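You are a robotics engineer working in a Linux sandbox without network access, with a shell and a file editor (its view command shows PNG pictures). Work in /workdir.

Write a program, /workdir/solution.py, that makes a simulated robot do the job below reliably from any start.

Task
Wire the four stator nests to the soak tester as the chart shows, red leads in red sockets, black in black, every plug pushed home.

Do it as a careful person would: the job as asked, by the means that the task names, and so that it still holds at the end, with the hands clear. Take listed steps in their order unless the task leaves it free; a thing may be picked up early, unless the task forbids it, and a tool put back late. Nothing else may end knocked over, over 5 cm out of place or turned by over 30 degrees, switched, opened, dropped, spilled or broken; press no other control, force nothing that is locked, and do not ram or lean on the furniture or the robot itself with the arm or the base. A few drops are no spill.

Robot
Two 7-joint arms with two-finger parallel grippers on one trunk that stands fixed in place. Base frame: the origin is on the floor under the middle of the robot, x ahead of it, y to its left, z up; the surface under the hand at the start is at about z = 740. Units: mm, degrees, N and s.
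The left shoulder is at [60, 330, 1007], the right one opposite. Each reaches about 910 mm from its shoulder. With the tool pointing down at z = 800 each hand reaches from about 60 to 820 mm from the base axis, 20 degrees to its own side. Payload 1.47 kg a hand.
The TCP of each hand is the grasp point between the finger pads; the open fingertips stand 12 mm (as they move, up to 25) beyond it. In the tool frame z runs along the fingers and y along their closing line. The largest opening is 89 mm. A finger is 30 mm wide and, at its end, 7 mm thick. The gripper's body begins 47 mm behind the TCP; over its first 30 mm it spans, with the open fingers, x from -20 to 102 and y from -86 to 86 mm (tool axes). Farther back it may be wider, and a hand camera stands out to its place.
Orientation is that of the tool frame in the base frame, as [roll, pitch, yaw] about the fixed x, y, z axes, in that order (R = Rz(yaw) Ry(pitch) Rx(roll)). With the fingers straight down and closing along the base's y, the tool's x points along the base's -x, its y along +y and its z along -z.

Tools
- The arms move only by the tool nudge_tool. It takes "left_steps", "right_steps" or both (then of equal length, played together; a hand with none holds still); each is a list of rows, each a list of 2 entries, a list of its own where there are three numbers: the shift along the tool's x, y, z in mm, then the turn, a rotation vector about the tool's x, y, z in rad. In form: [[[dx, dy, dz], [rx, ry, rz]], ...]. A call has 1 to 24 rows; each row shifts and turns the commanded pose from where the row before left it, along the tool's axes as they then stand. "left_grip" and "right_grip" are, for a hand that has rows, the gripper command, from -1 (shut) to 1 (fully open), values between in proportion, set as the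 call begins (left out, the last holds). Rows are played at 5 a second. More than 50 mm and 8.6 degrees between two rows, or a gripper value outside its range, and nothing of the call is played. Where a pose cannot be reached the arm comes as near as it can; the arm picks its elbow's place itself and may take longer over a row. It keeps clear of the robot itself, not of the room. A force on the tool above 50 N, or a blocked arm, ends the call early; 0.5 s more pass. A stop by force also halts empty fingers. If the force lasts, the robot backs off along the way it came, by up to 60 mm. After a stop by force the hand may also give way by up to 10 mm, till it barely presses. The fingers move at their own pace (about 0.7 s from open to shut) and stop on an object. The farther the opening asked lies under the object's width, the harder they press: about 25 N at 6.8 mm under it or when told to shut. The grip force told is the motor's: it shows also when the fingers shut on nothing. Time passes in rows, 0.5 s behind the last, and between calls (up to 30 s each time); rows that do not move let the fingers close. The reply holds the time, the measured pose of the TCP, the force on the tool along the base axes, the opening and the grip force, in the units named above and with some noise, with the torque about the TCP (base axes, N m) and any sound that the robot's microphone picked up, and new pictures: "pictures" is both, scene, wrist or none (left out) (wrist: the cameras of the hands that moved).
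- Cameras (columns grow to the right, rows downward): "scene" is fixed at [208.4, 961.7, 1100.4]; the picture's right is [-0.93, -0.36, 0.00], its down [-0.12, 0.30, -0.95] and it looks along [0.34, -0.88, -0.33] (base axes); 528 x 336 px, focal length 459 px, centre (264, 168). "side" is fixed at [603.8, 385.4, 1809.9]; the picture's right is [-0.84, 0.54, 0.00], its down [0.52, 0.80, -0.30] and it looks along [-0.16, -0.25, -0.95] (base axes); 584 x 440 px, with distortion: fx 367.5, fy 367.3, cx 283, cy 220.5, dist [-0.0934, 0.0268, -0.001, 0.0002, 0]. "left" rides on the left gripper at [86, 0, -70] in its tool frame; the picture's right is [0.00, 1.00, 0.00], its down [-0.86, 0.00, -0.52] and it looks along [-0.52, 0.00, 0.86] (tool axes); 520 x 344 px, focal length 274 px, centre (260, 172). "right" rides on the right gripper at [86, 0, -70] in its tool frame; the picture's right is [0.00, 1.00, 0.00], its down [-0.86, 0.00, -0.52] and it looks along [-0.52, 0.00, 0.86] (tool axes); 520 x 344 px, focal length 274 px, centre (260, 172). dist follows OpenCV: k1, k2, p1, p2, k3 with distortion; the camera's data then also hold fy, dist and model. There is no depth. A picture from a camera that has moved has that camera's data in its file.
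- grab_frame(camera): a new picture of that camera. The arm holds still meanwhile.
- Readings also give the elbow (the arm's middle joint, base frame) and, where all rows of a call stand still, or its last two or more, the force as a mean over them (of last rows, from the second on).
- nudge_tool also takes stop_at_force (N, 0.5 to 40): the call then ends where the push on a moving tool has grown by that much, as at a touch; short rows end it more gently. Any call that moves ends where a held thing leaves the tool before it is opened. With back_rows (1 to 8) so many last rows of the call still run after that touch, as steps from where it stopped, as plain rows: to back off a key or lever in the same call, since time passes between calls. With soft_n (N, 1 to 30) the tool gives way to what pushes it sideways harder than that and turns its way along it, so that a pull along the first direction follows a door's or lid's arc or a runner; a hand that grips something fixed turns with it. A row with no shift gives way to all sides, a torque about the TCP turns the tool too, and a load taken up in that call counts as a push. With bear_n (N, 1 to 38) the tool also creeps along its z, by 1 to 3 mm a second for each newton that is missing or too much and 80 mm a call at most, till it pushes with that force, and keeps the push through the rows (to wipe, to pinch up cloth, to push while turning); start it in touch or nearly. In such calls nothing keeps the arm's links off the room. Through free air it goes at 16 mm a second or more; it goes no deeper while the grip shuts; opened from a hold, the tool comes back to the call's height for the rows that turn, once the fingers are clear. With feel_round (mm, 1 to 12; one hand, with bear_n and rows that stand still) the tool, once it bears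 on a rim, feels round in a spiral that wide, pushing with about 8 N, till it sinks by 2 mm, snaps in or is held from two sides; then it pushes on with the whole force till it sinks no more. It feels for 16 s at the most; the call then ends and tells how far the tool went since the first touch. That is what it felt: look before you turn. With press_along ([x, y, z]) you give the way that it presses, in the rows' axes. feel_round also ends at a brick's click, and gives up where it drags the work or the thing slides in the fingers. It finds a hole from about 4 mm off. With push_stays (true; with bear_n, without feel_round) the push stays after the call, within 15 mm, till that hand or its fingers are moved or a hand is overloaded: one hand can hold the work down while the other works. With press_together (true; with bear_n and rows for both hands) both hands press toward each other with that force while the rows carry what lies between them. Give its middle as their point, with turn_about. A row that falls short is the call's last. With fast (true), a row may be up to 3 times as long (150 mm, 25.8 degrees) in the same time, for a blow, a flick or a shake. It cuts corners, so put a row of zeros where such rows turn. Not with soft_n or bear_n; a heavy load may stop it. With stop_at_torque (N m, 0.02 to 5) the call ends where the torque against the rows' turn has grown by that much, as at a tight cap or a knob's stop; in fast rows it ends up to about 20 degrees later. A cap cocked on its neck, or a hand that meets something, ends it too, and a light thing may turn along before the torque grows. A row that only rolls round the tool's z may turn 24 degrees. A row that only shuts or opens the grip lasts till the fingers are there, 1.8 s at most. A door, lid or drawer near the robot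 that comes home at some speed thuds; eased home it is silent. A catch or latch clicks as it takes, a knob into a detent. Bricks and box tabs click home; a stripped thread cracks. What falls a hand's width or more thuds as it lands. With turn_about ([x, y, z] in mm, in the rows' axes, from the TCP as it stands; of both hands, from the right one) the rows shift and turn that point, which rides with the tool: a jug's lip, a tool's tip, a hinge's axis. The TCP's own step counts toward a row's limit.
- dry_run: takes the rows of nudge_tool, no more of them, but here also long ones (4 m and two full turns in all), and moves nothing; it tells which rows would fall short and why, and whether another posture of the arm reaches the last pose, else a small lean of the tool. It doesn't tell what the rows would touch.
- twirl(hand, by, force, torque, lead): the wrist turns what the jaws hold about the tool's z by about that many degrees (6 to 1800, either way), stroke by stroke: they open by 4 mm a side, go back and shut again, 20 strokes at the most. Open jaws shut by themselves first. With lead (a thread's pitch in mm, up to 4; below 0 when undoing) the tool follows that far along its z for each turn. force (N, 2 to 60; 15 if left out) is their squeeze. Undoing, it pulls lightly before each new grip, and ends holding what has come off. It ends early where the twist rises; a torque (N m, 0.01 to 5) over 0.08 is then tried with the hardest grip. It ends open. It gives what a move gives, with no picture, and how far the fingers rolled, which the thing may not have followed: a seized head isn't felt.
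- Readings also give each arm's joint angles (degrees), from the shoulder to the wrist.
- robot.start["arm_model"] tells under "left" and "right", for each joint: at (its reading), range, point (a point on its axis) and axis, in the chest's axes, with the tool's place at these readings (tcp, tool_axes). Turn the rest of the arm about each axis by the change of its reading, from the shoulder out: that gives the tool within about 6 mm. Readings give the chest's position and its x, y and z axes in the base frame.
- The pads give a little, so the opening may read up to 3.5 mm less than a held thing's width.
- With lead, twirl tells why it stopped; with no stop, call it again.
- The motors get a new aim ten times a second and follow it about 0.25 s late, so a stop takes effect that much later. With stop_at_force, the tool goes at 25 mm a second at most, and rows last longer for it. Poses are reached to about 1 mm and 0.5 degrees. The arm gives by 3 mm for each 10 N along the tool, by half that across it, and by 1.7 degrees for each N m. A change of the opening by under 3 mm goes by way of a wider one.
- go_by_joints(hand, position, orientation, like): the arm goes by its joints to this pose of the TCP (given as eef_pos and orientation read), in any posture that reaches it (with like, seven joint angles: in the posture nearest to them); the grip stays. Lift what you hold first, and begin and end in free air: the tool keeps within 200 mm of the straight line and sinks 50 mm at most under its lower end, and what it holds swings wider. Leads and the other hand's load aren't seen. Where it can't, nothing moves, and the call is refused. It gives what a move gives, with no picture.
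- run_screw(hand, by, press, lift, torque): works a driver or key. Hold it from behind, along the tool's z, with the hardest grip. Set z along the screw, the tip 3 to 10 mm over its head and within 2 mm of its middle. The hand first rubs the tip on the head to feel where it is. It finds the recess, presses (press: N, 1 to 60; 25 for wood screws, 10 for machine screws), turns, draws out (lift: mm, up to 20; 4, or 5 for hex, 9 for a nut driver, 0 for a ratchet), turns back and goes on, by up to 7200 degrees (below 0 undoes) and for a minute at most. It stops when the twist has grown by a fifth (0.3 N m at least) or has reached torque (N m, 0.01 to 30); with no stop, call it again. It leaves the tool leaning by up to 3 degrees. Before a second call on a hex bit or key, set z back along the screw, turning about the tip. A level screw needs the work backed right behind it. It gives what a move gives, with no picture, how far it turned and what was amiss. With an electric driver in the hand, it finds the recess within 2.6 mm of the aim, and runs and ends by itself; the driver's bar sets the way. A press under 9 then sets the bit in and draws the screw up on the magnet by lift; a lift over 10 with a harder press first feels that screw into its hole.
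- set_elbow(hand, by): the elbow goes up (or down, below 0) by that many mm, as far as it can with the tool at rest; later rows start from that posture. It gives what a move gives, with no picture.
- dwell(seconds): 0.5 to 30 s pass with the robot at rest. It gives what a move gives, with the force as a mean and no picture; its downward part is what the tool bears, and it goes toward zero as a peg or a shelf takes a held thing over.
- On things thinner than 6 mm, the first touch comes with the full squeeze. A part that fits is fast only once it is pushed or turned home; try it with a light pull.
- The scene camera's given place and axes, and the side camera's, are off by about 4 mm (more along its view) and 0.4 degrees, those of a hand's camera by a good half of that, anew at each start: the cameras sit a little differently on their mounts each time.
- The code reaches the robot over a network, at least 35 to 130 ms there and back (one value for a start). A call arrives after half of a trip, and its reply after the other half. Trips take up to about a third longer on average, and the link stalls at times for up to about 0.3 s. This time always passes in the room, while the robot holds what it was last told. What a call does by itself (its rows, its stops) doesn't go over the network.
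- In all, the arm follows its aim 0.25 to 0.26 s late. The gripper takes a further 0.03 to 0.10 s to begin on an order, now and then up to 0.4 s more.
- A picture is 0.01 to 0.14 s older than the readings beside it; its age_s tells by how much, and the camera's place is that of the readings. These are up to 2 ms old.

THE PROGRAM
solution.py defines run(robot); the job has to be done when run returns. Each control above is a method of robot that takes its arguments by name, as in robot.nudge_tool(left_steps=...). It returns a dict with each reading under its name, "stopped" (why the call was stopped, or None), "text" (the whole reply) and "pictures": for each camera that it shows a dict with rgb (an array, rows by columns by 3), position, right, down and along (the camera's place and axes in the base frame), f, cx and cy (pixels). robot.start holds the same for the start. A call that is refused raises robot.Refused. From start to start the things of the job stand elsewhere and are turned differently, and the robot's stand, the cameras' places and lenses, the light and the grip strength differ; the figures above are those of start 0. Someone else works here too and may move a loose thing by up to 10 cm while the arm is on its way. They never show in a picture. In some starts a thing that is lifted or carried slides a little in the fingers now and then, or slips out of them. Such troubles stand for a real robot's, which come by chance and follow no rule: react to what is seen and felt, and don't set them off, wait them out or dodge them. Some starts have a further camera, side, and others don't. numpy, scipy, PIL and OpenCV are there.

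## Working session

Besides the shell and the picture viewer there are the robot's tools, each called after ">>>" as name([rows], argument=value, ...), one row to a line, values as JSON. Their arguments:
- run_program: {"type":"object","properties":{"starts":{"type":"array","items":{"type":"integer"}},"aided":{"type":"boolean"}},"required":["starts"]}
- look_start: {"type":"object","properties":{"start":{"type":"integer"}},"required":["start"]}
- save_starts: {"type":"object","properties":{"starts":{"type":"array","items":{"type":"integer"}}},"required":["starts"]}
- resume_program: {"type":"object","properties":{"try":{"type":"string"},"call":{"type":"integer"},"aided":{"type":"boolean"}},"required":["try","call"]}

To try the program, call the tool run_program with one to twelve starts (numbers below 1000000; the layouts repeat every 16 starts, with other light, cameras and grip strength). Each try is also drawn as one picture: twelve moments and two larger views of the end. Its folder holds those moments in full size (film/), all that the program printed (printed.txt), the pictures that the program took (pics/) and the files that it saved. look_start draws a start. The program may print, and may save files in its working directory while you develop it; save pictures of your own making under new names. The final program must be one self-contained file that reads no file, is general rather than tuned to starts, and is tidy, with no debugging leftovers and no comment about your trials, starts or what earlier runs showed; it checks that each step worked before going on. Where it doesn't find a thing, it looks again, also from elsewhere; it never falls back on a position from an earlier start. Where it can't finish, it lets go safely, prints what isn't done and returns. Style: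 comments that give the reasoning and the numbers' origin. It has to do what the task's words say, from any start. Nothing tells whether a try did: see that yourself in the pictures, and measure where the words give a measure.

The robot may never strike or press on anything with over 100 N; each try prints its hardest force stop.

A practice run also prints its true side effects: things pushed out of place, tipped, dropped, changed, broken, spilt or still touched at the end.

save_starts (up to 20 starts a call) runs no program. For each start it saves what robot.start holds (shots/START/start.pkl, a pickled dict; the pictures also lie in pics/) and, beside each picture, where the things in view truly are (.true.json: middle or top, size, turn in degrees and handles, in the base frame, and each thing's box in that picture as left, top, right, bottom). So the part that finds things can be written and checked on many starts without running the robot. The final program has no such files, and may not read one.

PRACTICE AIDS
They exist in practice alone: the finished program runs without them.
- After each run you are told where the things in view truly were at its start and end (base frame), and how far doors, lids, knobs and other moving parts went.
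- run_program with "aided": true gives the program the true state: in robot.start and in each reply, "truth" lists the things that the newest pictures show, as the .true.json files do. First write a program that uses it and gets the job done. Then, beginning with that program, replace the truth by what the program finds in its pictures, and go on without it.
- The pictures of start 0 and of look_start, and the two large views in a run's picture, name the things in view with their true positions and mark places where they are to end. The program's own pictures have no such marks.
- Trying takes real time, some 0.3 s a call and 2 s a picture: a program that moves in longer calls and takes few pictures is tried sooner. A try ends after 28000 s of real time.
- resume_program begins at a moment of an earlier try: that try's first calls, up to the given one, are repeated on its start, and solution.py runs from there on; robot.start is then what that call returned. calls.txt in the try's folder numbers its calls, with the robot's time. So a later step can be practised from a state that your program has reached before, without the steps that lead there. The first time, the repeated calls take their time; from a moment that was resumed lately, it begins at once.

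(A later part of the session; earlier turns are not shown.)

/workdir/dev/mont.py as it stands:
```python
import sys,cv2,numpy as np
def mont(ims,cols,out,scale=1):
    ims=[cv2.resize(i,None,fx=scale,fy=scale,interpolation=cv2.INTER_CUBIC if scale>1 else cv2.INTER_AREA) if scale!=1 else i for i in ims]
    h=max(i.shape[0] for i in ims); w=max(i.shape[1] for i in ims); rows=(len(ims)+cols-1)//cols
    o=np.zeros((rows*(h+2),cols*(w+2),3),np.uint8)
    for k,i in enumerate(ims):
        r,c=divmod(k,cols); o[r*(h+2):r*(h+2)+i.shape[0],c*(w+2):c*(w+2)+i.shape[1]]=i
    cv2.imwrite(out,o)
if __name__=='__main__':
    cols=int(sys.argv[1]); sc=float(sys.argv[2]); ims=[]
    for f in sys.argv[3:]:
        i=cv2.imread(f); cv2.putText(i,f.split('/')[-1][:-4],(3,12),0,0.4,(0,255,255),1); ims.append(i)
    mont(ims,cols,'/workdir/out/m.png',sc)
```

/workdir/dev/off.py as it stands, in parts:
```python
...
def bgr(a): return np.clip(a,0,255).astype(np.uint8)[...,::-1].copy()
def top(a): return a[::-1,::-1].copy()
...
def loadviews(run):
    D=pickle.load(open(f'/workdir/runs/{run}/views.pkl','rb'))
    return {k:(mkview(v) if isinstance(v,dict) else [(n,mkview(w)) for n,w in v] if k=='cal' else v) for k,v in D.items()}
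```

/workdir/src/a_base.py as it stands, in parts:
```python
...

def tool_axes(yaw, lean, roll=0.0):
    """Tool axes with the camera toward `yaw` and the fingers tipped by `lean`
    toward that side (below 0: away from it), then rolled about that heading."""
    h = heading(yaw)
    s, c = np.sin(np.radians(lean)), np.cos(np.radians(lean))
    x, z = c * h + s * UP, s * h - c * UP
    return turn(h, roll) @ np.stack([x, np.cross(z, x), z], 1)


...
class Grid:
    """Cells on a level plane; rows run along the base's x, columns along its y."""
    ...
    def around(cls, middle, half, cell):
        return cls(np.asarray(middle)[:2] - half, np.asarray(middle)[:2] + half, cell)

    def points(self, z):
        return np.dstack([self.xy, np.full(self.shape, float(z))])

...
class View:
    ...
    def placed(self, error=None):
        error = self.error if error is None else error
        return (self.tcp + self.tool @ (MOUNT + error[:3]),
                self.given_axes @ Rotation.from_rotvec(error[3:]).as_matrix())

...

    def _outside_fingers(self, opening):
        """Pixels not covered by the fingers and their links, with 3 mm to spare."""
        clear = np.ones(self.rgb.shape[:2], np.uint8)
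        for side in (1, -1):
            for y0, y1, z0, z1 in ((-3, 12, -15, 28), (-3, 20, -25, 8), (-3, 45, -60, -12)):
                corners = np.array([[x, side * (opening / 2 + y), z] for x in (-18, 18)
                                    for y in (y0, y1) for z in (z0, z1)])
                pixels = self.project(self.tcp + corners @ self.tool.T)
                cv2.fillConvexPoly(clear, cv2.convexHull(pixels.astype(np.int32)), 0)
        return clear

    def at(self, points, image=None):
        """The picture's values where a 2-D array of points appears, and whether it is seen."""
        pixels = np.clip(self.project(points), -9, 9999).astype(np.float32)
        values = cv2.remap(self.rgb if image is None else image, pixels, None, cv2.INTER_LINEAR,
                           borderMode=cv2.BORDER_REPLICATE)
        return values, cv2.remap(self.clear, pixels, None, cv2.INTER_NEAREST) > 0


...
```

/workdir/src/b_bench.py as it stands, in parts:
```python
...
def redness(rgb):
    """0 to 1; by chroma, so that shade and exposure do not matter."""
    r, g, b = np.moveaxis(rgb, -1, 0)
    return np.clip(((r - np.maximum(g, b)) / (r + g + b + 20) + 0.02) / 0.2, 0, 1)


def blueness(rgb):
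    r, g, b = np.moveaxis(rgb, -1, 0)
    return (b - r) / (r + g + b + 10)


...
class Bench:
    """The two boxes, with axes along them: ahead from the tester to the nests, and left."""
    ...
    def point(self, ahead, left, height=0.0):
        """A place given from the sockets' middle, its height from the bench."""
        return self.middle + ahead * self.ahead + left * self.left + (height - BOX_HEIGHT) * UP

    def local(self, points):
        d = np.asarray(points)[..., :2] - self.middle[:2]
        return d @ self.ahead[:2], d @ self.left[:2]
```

```bash
cd /workdir && cat src/b_bench.py && cat dev/e5.py dev/off.py dev/rec.py
```

```text
# ------------------------------------------------------------ the two boxes

def redness(rgb):
    """0 to 1; by chroma, so that shade and exposure do not matter."""
    r, g, b = np.moveaxis(rgb, -1, 0)
    return np.clip(((r - np.maximum(g, b)) / (r + g + b + 20) + 0.02) / 0.2, 0, 1)


def blueness(rgb):
    r, g, b = np.moveaxis(rgb, -1, 0)
    return (b - r) / (r + g + b + 10)


def socket_lattice(x, y, z, yaw, gap=ROW_GAP, slip=0.0, pitch=PAIR_PITCH, width=PAIR_WIDTH):
    """Sockets [row, column]: row 0 is the tester's, 1 the nests'; columns run
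    from the robot's left (1 and A) to its right, red in the even ones."""
    column = np.arange(8)
    along = (1.5 - column // 2) * pitch + (0.5 - column % 2) * width
    return np.array([[x, y, z] + row * gap * heading(yaw) + (along[:, None] + row * slip) * heading(yaw + 90)
                     for row in (-0.5, 0.5)])


def find_lattice(view):
    """Rough (x, y, yaw) of the sockets' middle from the red discs, or None."""
    grid = Grid([250, -500], [950, 500], 1.0)
    rgb, seen = view.at(grid.points(BENCH_Z + BOX_HEIGHT))
    red = (redness(rgb) * seen).astype(np.float32)
    radius = np.hypot(*(np.indices((31, 31)) - 15))
    disc, surround = radius < 8, (radius > 12) & (radius < 15)
    score = cv2.filter2D(red, -1, (disc / disc.sum() - 2 * surround / surround.sum()).astype(np.float32))
    spots = grid.xy[(score > 0.45) & (score == ndimage.maximum_filter(score, 15))]
    best = (6.5, None)   # seven of the eight red sockets rule out a shift by one pair
    for spot, yaw in itertools.product(spots, np.arange(-20.0, 20.1, 1.0)):
        model = socket_lattice(0, 0, 0, yaw)[:, ::2, :2].reshape(-1, 2)
        for anchor in model:
            off = np.linalg.norm((model - anchor + spot)[:, None] - spots, axis=2).min(1)
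            votes = (off < 9).sum() - np.minimum(off, 9).sum() / 200
            if votes > best[0]:
                best = (votes, (*(spot - anchor), yaw))
    return best[1]


def socket_pixel(view, guess, search):
    """Pixel of the socket's middle, from its white ring, or None if that is not whole."""
    grid = Grid.around(guess, 12 + search, 1 / 3)
    rgb, seen = view.at(grid.points(guess[2]))
    radius = np.hypot(*(np.indices((73, 73)) - 36)) / 3
    pattern = np.where(radius < SOCKET_RADIUS - 1, -1.0, radius < SOCKET_RADIUS + 0.5).astype(np.float32)
    _, match, _, (j, i) = cv2.minMaxLoc(cv2.matchTemplate(rgb[..., 1].copy(), pattern, cv2.TM_CCOEFF_NORMED))
    if match < 0.3:
        return None
    middle = np.append(grid.xy[i + 36, j + 36], guess[2])
    spokes = np.array([heading(a) for a in np.arange(0, 360, 7.5)])
    radii = SOCKET_RADIUS + np.arange(-2.5, 2.5, 0.1)
    terms = np.c_[spokes[:, :2], np.ones(48), spokes[:, 0] * spokes[:, 1], spokes[:, 0] ** 2 - 0.5]
    for _ in range(2):   # fit an ellipse to the steepest rise of green on each spoke
        rgb, seen = view.at(middle + spokes[:, None] * radii[:, None])
        rise = ndimage.gaussian_filter1d(rgb[..., 1], 4, axis=1, order=1, mode="nearest")
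        weight = np.maximum(rise - 0.5 * rise.max(1, keepdims=True), 0)
        if not seen.all() or (weight.sum(1) <= 0).any():
            return None
        edge = weight @ radii / weight.sum(1)
        fit = np.linalg.lstsq(terms, edge, rcond=None)[0]
        middle[:2] += fit[:2]
    return view.project(middle) if np.std(edge - terms @ fit) < 0.25 else None


def adjust(hands, views, lattice):
    """Fit the lattice and both cameras' mounts to the sockets in all views."""
    usual = np.array([ROW_GAP, 0.0, PAIR_PITCH, PAIR_WIDTH])
    for search in (9, 4):
        sockets = socket_lattice(*lattice).reshape(-1, 3)
        seen = []
        for number, view in views:
            found = {i: socket_pixel(view, s, search) for i, s in enumerate(sockets)}
            found = {i: pixel for i, pixel in found.items() if pixel is not None}
            if len(found) >= 2:
                seen.append((number, view, list(found), np.array(list(found.values()))))
        if any(sum(s[0] == number for s in seen) < 3 for number in range(len(hands))):
            raise Trouble("the sockets are seen in too few pictures")

        def residuals(x):
            model, errors = socket_lattice(*x[:8]).reshape(-1, 3), x[8:].reshape(-1, 6)
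            misses = [(view.project(model[which], errors[number]) - pixels).ravel()
                      for number, view, which, pixels in seen]
            # Weak priors: the mounts are off by about 2.5 mm and 0.3 degrees.
            priors = [(errors / np.repeat([5.0, 0.01], 3)).ravel(), (x[4:8] - usual) / 5]
            return np.concatenate(misses + priors)

        first = np.concatenate([lattice] + [hand.camera_error for hand in hands])
        fit = least_squares(residuals, first, loss="soft_l1", f_scale=0.7, x_scale="jac")
        lattice = fit.x[:8]
        for hand, error in zip(hands, fit.x[8:].reshape(-1, 6)):
            hand.camera_error[:] = error
    if np.median(np.abs(fit.fun)) > 0.8:
        raise Trouble("the pictures of the sockets do not agree")
    return lattice


class Bench:
    """The two boxes, with axes along them: ahead from the tester to the nests, and left."""

    def __init__(self, lattice):
        self.sockets = socket_lattice(*lattice)
        self.middle = np.array(lattice[:3])
        self.top, self.floor = lattice[2], lattice[2] - BOX_HEIGHT
        self.ahead, self.left = heading(lattice[3]), heading(lattice[3] + 90)
        self.row = lattice[4] / 2                        # from the middle to either row
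        self.end = 1.5 * lattice[6] + lattice[7] / 2     # ... and to the outer sockets

    def point(self, ahead, left, height=0.0):
        """A place given from the sockets' middle, its height from the bench."""
        return self.middle + ahead * self.ahead + left * self.left + (height - BOX_HEIGHT) * UP

    def local(self, points):
        d = np.asarray(points)[..., :2] - self.middle[:2]
        return d @ self.ahead[:2], d @ self.left[:2]
def run(robot):
    t0=_tm.time(); link=Link(robot); hands=[Hand(link,'left'),Hand(link,'right')]; V={}
    def park(h): h.travel((np.array([380,h.side*400,1060.]),tool_axes(h.yaw(-135),0)),OPENING)
    park(hands[1])
    h=hands[0]; v=h.look_from([430,60,1120],180,30); V['first']=v
    x,y,yaw=find_lattice(v); lat=np.array([x,y,770,yaw,ROW_GAP,0,PAIR_PITCH,PAIR_WIDTH]); B=Bench(lat)
    views=[(0,v)]
    for n,h in enumerate(hands):
        s=h.side
        for a,l,z,yaw,tilt in [(-110,60,270,180,32),(-170,60,170,180,62),(-30,-20,180,-90,45),(-30,110,240,-90,0)]:
            views.append((n,h.look_from(B.point(a,s*l,z),h.yaw(yaw),tilt)))
        for k,(a,l,z,yaw,tilt) in enumerate([(20,300,300,-90,5),(0,420,300,-90,25),(-100,400,300,-135,30)]):
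            V[h.name,k]=h.look_from(B.point(a,s*l,z),h.yaw(yaw),tilt)
        if n==0:
            V['chart']=h.look_from(B.point(-50,30,260),180,88)
        park(h)
    V['cal']=views; V['lat0']=lat
    _pk.dump({k:(v.__dict__ if isinstance(v,View) else [(n,w.__dict__) for n,w in v] if k=='cal' else v) for k,v in V.items()},open('views.pkl','wb'))
    t=_tm.time(); lat=adjust(hands,views,lat); V['lat']=lat
    print(lat.round(1).tolist(),[ (h.camera_error*[1,1,1,57.3,57.3,57.3]).round(2).tolist() for h in hands],round(_tm.time()-t),round(_tm.time()-t0))
    _pk.dump({k:(v.__dict__ if isinstance(v,View) else [(n,w.__dict__) for n,w in v] if k=='cal' else v) for k,v in V.items()},open('views.pkl','wb'))
import sys,glob,pickle,time; sys.path.insert(0,'/workdir/dev')
exec(''.join(open(f).read() for f in sorted(glob.glob('/workdir/src/*.py'))),globals())
from mont import mont
class _R:
    def __init__(s,n=0): s.start=pickle.load(open(f'/workdir/shots/{n}/start.pkl','rb'))
def mkhands(n=0):
    link=Link(_R(n)); return [Hand(link,'left'),Hand(link,'right')]
def mkview(d):
    v=View.__new__(View); v.__dict__.update(d); return v
def bgr(a): return np.clip(a,0,255).astype(np.uint8)[...,::-1].copy()
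def top(a): return a[::-1,::-1].copy()
np.set_printoptions(suppress=True,precision=2,linewidth=200)
def loadviews(run):
    D=pickle.load(open(f'/workdir/runs/{run}/views.pkl','rb'))
    return {k:(mkview(v) if isinstance(v,dict) else [(n,mkview(w)) for n,w in v] if k=='cal' else v) for k,v in D.items()}


# ---- development only
import pickle as _pk, time as _tm
class _Rec:
    def __init__(s,robot):
        s.r=robot; s.start=robot.start; s.Refused=robot.Refused; s.n=0
    def __getattr__(s,name):
        if name.startswith('_'): raise AttributeError(name)
        def f(**k):
            s.n+=1
            return getattr(s.r,name)(**k)
        return f
```

```bash
cd /workdir && cat > dev/t1.py <<'E'
exec(open('/workdir/dev/off.py').read())
ims=[]
for r in ['008_start7','008_start9','008_start14']:
    V=loadviews(r)
    for k in [('left',0),('right',0),'chart']:
        ims.append(bgr(V[k].rgb))
mont(ims,3,'/workdir/out/m.png',1)
E
python3 dev/t1.py; cat dev/e3.py | head -120; cat dev/mont.py
```

```text
def G(w): return w/89*2-1
def run(robot):
    b=B(robot); t0=time.time(); h='left'; Z=np.array([0,0,1.])
    p,R=b.pose(h)
    def rel(d,n=2,**k):
        r=b.call('nudge_tool',left_steps=[[(R.T@np.array(d,float)).tolist(),[0,0,0]]]+[[[0,0,0],[0,0,0]]]*n,**k); b.show(h,r)
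        ex=[l for l in r['text'].split('\n') if not l.startswith(('left','right','chest','t:'))]
        if ex: print(ex)
        return r
    rel([0,3.7,0])
    for i in range(14):
        r=rel([0,0,-2])
        if i in(1,4): b.pic(h)
        if r[h+'_ft_force'][2]>17: break
    b.pic(h)
    b.grip(h,G(26),3)
    p,R=b.pose(h)
    b.go(h,[(p-R[:,2]*40,R)]); b.pic(h)
    b.go(h,[(p+[-130,60,170],frame([0,0,-1],[-1,0,0]))]); b.pic(h); b.pic('scene'); b.pic('side')
    b.save()
import sys,cv2,numpy as np
def mont(ims,cols,out,scale=1):
    ims=[cv2.resize(i,None,fx=scale,fy=scale,interpolation=cv2.INTER_CUBIC if scale>1 else cv2.INTER_AREA) if scale!=1 else i for i in ims]
    h=max(i.shape[0] for i in ims); w=max(i.shape[1] for i in ims); rows=(len(ims)+cols-1)//cols
    o=np.zeros((rows*(h+2),cols*(w+2),3),np.uint8)
    for k,i in enumerate(ims):
        r,c=divmod(k,cols); o[r*(h+2):r*(h+2)+i.shape[0],c*(w+2):c*(w+2)+i.shape[1]]=i
    cv2.imwrite(out,o)
if __name__=='__main__':
    cols=int(sys.argv[1]); sc=float(sys.argv[2]); ims=[]
    for f in sys.argv[3:]:
        i=cv2.imread(f); cv2.putText(i,f.split('/')[-1][:-4],(3,12),0,0.4,(0,255,255),1); ims.append(i)
    mont(ims,cols,'/workdir/out/m.png',sc)
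```

View /workdir/out/m.png

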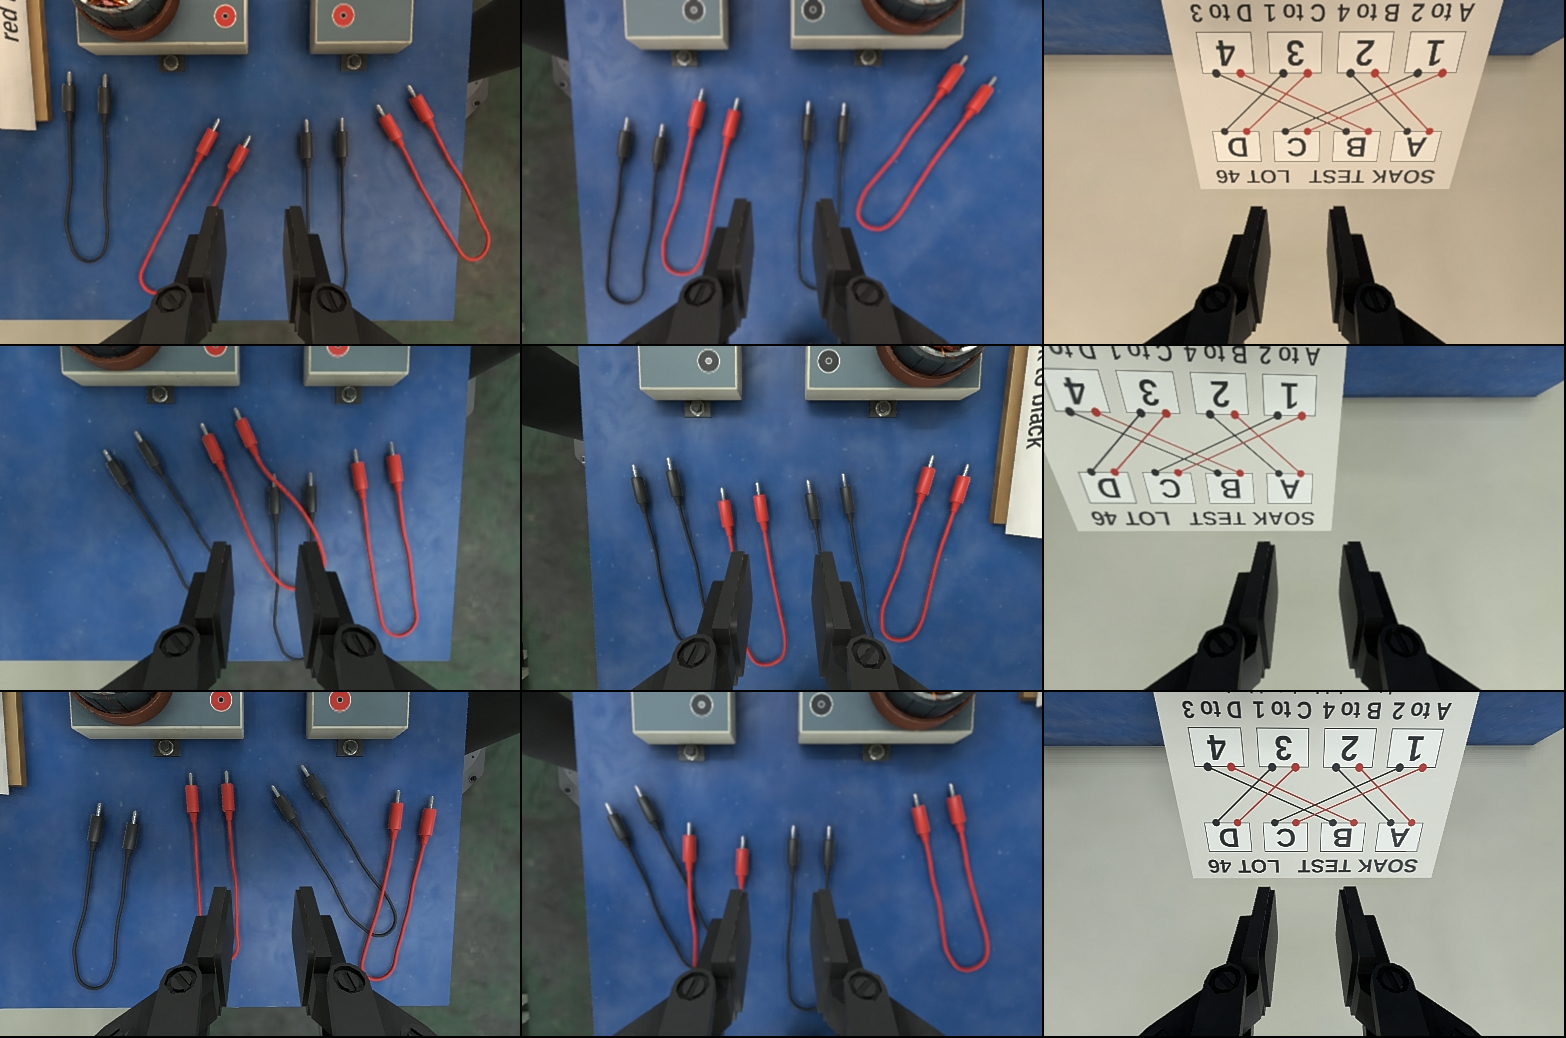

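View /workdir/start0/pics/000_side.png

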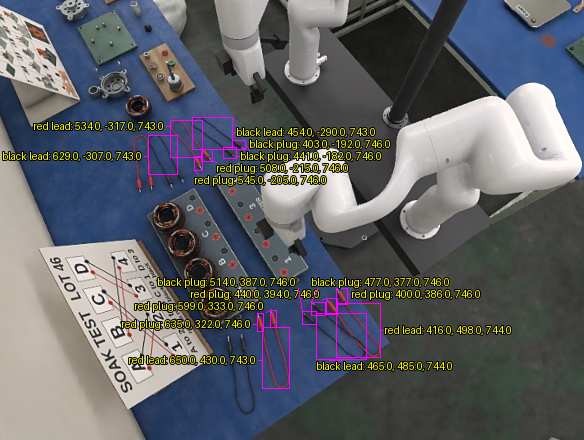

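```bash
cd /workdir && ls runs/003_start0/pics/*.png runs/004_start0/pics/*.png runs/005_start0/pics/*.png runs/006_start0/pics/*.png; cat dev/e2.py | head -60; cat dev/e4.py | head -50
```

```text
runs/003_start0/pics/000_left.png
runs/003_start0/pics/000_right.png
runs/003_start0/pics/000_scene.png
runs/003_start0/pics/000_side.png
runs/003_start0/pics/004_left.png
runs/003_start0/pics/009_left.png
runs/003_start0/pics/015_left.png
runs/003_start0/pics/017_left.png
runs/003_start0/pics/018_side.png
runs/003_start0/pics/021_left.png
runs/003_start0/pics/022_side.png
runs/003_start0/pics/023_scene.png
runs/003_start0/pics/026_left.png
runs/004_start0/pics/027_left.png
runs/004_start0/pics/033_left.png
runs/004_start0/pics/039_left.png
runs/004_start0/pics/047_left.png
runs/004_start0/pics/050_left.png
runs/004_start0/pics/053_left.png
runs/004_start0/pics/054_scene.png
runs/004_start0/pics/055_side.png
runs/005_start0/pics/028_left.png
runs/005_start0/pics/032_left.png
runs/005_start0/pics/037_left.png
runs/005_start0/pics/049_left.png
runs/005_start0/pics/052_left.png
runs/005_start0/pics/054_left.png
runs/005_start0/pics/055_scene.png
runs/005_start0/pics/056_side.png
runs/006_start0/pics/000_left.png
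runs/006_start0/pics/000_right.png
runs/006_start0/pics/000_scene.png
runs/006_start0/pics/000_side.png
runs/006_start0/pics/003_left.png
runs/006_start0/pics/006_left.png
runs/006_start0/pics/008_left.png
runs/006_start0/pics/010_left.png
runs/006_start0/pics/013_left.png
runs/006_start0/pics/015_left.png
runs/006_start0/pics/017_left.png
runs/006_start0/pics/020_left.png
runs/006_start0/pics/022_left.png
runs/006_start0/pics/026_right.png
runs/006_start0/pics/028_right.png
runs/006_start0/pics/030_right.png
runs/006_start0/pics/033_right.png
runs/006_start0/pics/035_right.png
runs/006_start0/pics/037_right.png
runs/006_start0/pics/040_right.png
runs/006_start0/pics/042_right.png
runs/006_start0/pics/044_right.png
def graspR(yaw,a):
    p=np.array([np.cos(np.radians(yaw)),np.sin(np.radians(yaw)),0]); a=np.radians(a)
    return frame(np.sin(a)*p+[0,0,-np.cos(a)],[0,0,1]),p
def G(w): return w/89*2-1
def run(robot):
    b=B(robot); t0=time.time(); h='left'; Z=np.array([0,0,1.])
    R,p=graspR(-107,60); apex=np.array([-15,0,25.])
    c=np.array([635,322,740.5])-4*p
    T=c-R@apex
    b.go(h,[(T+Z*60,R)],grip=G(30))
    for i in range(2): b.grip(h,G(30))
    b.pic(h,'pre')
    b.go(h,[(T+Z*10,R)])
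    b.grip(h,G(30))
    b.go(h,[(T+Z*10,R)])
    b.pic(h,'pre2')
    b.go(h,[(T-Z*5,R)],stop_at_force=3,step=2)
    b.grip(h,G(30),3)
    b.call('nudge_tool',left_steps=[[(R.T@Z*0.7).tolist(),[0,0,0]]]); b.show(h,b.last)
    b.grip(h,-1,4)
    b.pic(h,'held')
    b.go(h,[(T+Z*60,R)])
    b.pic(h,'lift'); b.pic('side')
    Ri=frame([0.5,0,-0.866],[-1,0,0])
    tip=apex+np.array([np.cos(np.radians(60)),0,np.sin(np.radians(60))])*32+np.array([np.sin(np.radians(60)),0,-0.5])*5.5
    S=np.array([615.5,238.5,767])
    b.go(h,[(S+Z*50-Ri@tip,Ri)]); b.pic(h,'over'); b.pic('side'); b.pic('scene')
    b.go(h,[(S+Z*5-Ri@tip,Ri)]); b.go(h,[(S+Z*5-Ri@tip,Ri)]); b.pic(h,'over')
    print(b.last['truth'])
    print('real',time.time()-t0)
    b.save()
def look(at,dist,yaw,tilt):
    # camera looks at 'at'; yaw: direction from target to camera; tilt from the vertical
    yaw,tilt=np.radians([yaw,tilt]); u=np.array([np.cos(yaw),np.sin(yaw),0]); Z=np.array([0,0,1.])
    al=-(np.sin(tilt)*u+np.cos(tilt)*Z); up=np.cos(tilt)*u-np.sin(tilt)*Z
    c,s=np.cos(np.radians(31.1)),np.sin(np.radians(31.1))
    R=frame(c*al+s*up,c*up-s*al)
    return np.array(at)-al*dist-R@[86,0,-70],R
def run(robot):
    b=B(robot); t0=time.time()
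    b.go('right',[([400,-400,1050],frame([0,0,-1],[-1,0,0]))])
    for h,sg in(('left',1),('right',-1)):
        for dy,dist,yaw,tilt in [(0,330,180,10),(90,220,180,5),(-90,220,180,30),(60,220,225,0),(60,220,270,10),(100,260,270,-20),(0,220,270,45),(0,200,225,55),(100,200,180,55)]:
            g=look([560,70+sg*dy,768],dist,sg*yaw,tilt)
            b.go(h,[g]); b.pic(h)
        b.go(h,[([400,sg*400,1050],frame([0,0,-1],[-1,0,0]))])
    print('real',time.time()-t0)
    b.save()
```

```bash
cd /workdir && python3 dev/mont.py 3 1 runs/003_start0/pics/{004,015,017,021,026}_left.png runs/005_start0/pics/{037,049,052,054}_left.png; tail -5 runs/005_start0/printed.txt | cut -c1-1200; grep -n -i "fall short" -r runs/*/printed.txt | head -3 | cut -c1-600
```

```text
t 36.7 left [596.5, 242.3, 798.7]  F [-1.4, 2.8, 10.4] M [0.07, -0.13, 0.06] w 12.3 24.9 J [29.7, 22.2, -21.5, 136.6, -13.6, -7.8, -154.0]  
t 37.9 left [596.5, 242.4, 798.7]  F [-5.5, 2.7, 14.8] M [0.04, -0.09, 0.04] w 12.3 25.0 J [29.4, 22.2, -21.2, 136.6, -13.7, -7.8, -154.0]  
t 39.8 left [596.7, 242.3, 798.8]  F [-1.5, 0.1, 1.2] M [0.01, 0.03, -0.02] w 26.1 0.5 J [29.2, 22.1, -21.1, 136.6, -13.9, -7.7, -153.9]  
t 40.7 left [574.5, 241.5, 826.6] err [-1.8 -0.8 -6.6] 0.7 F [-0.1, 0.2, -0.1] M [0.02, -0.02, 0.0] w 26.1 0.1 J [35.1, 14.5, -26.4, 141.0, -15.0, -3.7, -153.5]  
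t 42.4 left [465.6, 299.9, 965.2] err [-1.1 -2.4 -3.6] 0.3 F [0.5, 0.5, -0.1] M [-0.01, 0.0, 0.02] w 26.1 0.1 J [24.8, -12.7, -19.3, 130.0, -4.8, 61.8, -171.9]  
runs/002_start0/printed.txt:29:left hand would fall short: row 2 (row 2: joint 7 at its end (1 is at the shoulder); short by 1.0 mm and 17.0 degrees; another posture of the arm reaches the last pose)
```

View /workdir/out/m.png

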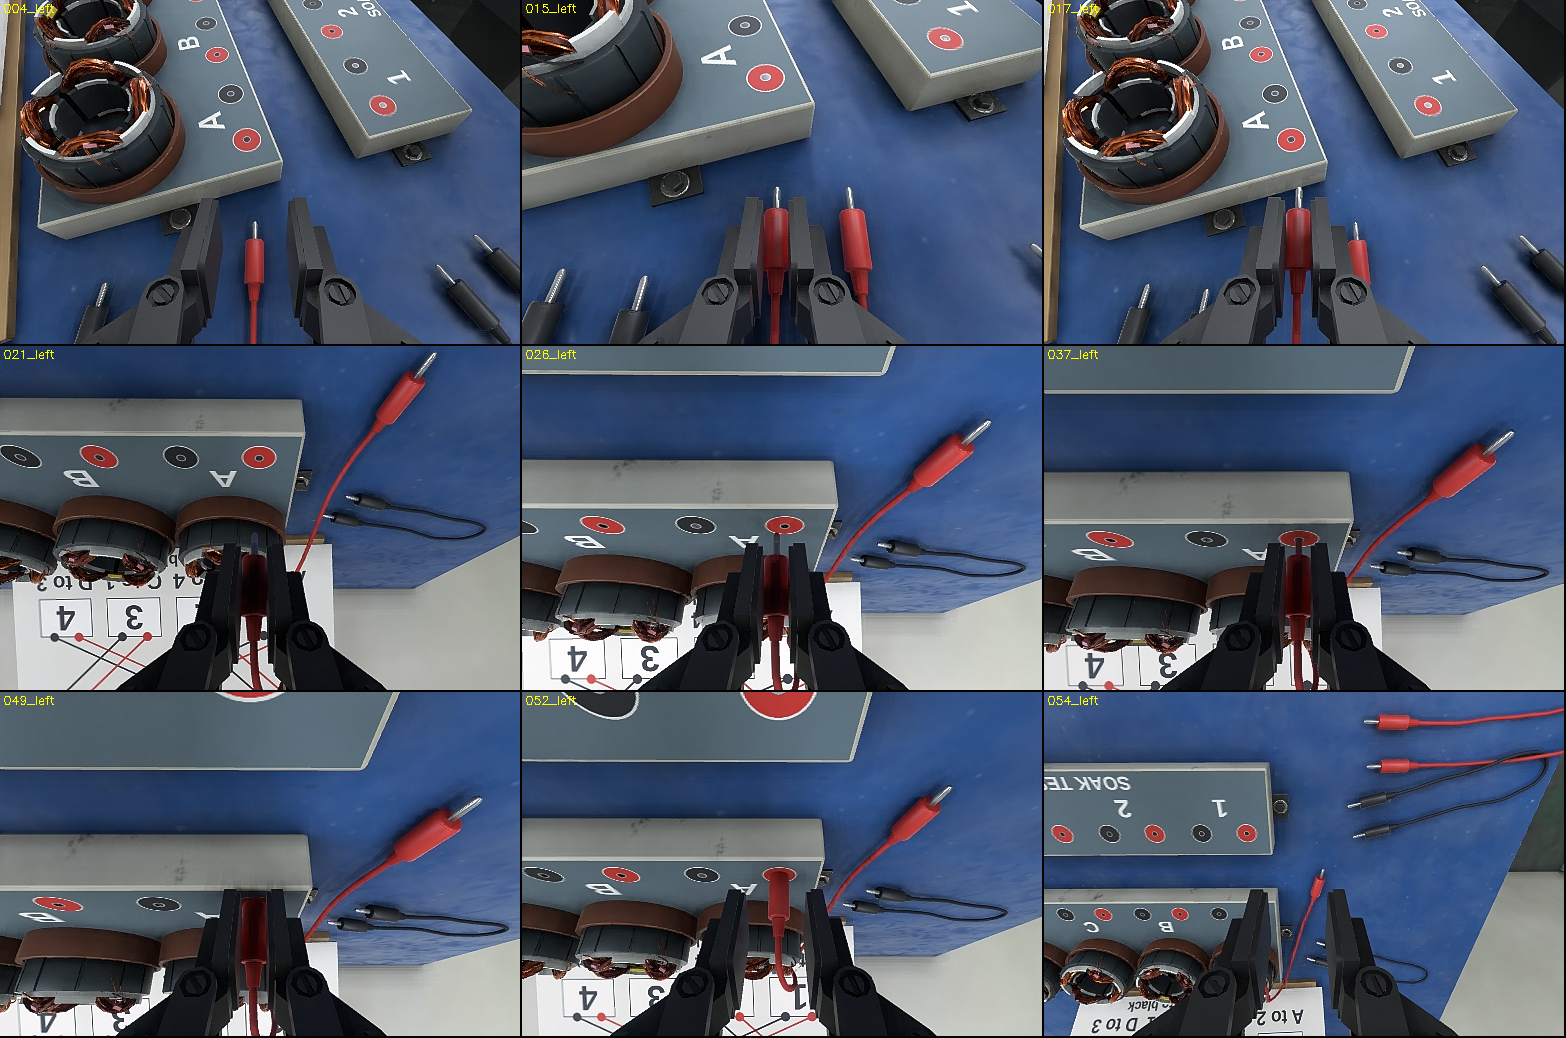

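```bash
cd /workdir && cat > src/c_chart.py <<'E'


# ---------------------------------------------------------------- the chart

def read_chart(view):
    """The tester's port (0 to 3) for each of the nests A to D, or None.
    The chart joins an upper row of red dots, A to D, to a lower one, 1 to 4, by red lines."""
    red = redness(view.rgb).astype(np.float32)
    thick = cv2.morphologyEx((red > 0.5).astype(np.uint8) * view.clear, cv2.MORPH_OPEN, disc(2))
    _, _, boxes, middles = cv2.connectedComponentsWithStats(thick)
    paper = ndimage.median_filter(view.rgb[..., 1], 25) > 0.6 * np.percentile(view.rgb[..., 1], 90)
    dots = np.array([m for (_, _, w, h, _), m in zip(boxes[1:], middles[1:])
                     if max(w, h) < 20 and paper[int(m[1]), int(m[0])]])
    if len(dots) != 8:
        return None
    rays = np.array([view.ray(dot) for dot in dots])
    order = np.argsort(-rays[:, 2] / rays[:, 0])
    nests, ports = (dots[row[np.argsort(-rays[row, 1] / rays[row, 0])]] for row in (order[:4], order[4:]))
    # A line is some 2 px wide and paler than a dot; black lines cross it here and there.
    tint = cv2.dilate(red - np.median(red), disc(1))
    share = np.linspace(0.1, 0.9, 60)[:, None]
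    drawn = np.array([[np.mean(ndimage.map_coordinates(tint, (a + share * (b - a)).T[::-1], order=1) > 0.15)
                       for b in ports] for a in nests])
    rows, columns = linear_sum_assignment(-drawn)
    chosen = drawn[rows, columns]
    drawn[rows, columns] = 0
    return columns.tolist() if chosen.min() > max(0.6, drawn.max() + 0.15) else None
E
python3 - <<'E'
import re
s=open('/workdir/src/a_base.py').read()
s=s.replace('''def tool_axes(yaw''','''def disc(radius):
    return cv2.getStructuringElement(cv2.MORPH_ELLIPSE, (2 * radius + 1, 2 * radius + 1))


def ramp(values, zero, one):
    return np.clip((values - zero) / (one - zero), 0, 1)


def tool_axes(yaw''',1)
s=s.replace('''    def _outside_fingers''','''    def ray(self, pixel):
        return self.placed()[1] @ np.append((pixel - self.centre) / self.f, 1.0)

    def _outside_fingers''',1)
open('/workdir/src/a_base.py','w').write(s)
E
cat > dev/t2.py <<'E'
exec(open('/workdir/dev/off.py').read())
for r in ['008_start7','008_start9','008_start14']:
    V=loadviews(r); t=time.time()
    print(read_chart(V['chart']),time.time()-t, V['lat'])
    for k in [('left',0),('right',0)]:
        b=blueness(V[k].rgb); print(np.percentile(b,[5,25,50,75,95]), np.median(V[k].rgb.reshape(-1,3),0))
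E
python3 dev/t2.py
```

```text
[1, 3, 0, 2] 1.2478344440460205 [560.79 -28.22 770.2   -0.07 113.18   0.01  98.04  47.98]
[-0.13 -0.06  0.14  0.2   0.24] [ 60.  77. 100.]
[-0.05  0.    0.2   0.25  0.28] [ 64.  88. 131.]
[1, 3, 0, 2] 1.1589958667755127 [510.18  71.66 769.71  -0.03 113.3    0.03  98.23  48.06]
[-0.03  0.    0.2   0.26  0.3 ] [ 59.  86. 116.]
[-0.05  0.    0.22  0.27  0.3 ] [ 57.  82. 122.]
[1, 3, 0, 2] 1.4481441974639893 [560.46  22.05 770.18  -0.07 113.56   0.07  98.36  48.13]
[-0.03  0.01  0.22  0.27  0.3 ] [ 54.  78. 108.]
[-0.01  0.03  0.25  0.29  0.32] [ 53.  80. 125.]
```

```bash
cd /workdir && cat > dev/t3.py <<'E'
exec(open('/workdir/dev/off.py').read())
ims=[]
for r in ['008_start7','008_start14']:
    V=loadviews(r); B=Bench(V['lat'])
    g=Grid.around(B.point(40,0),np.array([220,280]),0.7)
    v=V['cal'][4][1]; w=V['cal'][8][1]
    a,s=v.at(g.points(B.top)); b,t=w.at(g.points(B.top))
    A,L=B.local(g.xy)
    im=np.where((L>0)[...,None],a,b)
    for q in(-B.row-70,-B.row+27,B.row-22,B.row+142): im[abs(A-q)<0.4]=(255,255,0)
    im[abs(abs(L)-B.end-25)<0.4]=(255,255,0)
    for k in range(4):
        d=np.hypot(A-B.row-85,L-(1.5-k)*98); im[abs(d-46)<0.4]=(0,255,0)
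    ims.append(top(bgr(im)))
mont(ims,2,'/workdir/out/m.png',1)
E
python3 dev/t3.py
```

```text
(no output)
```

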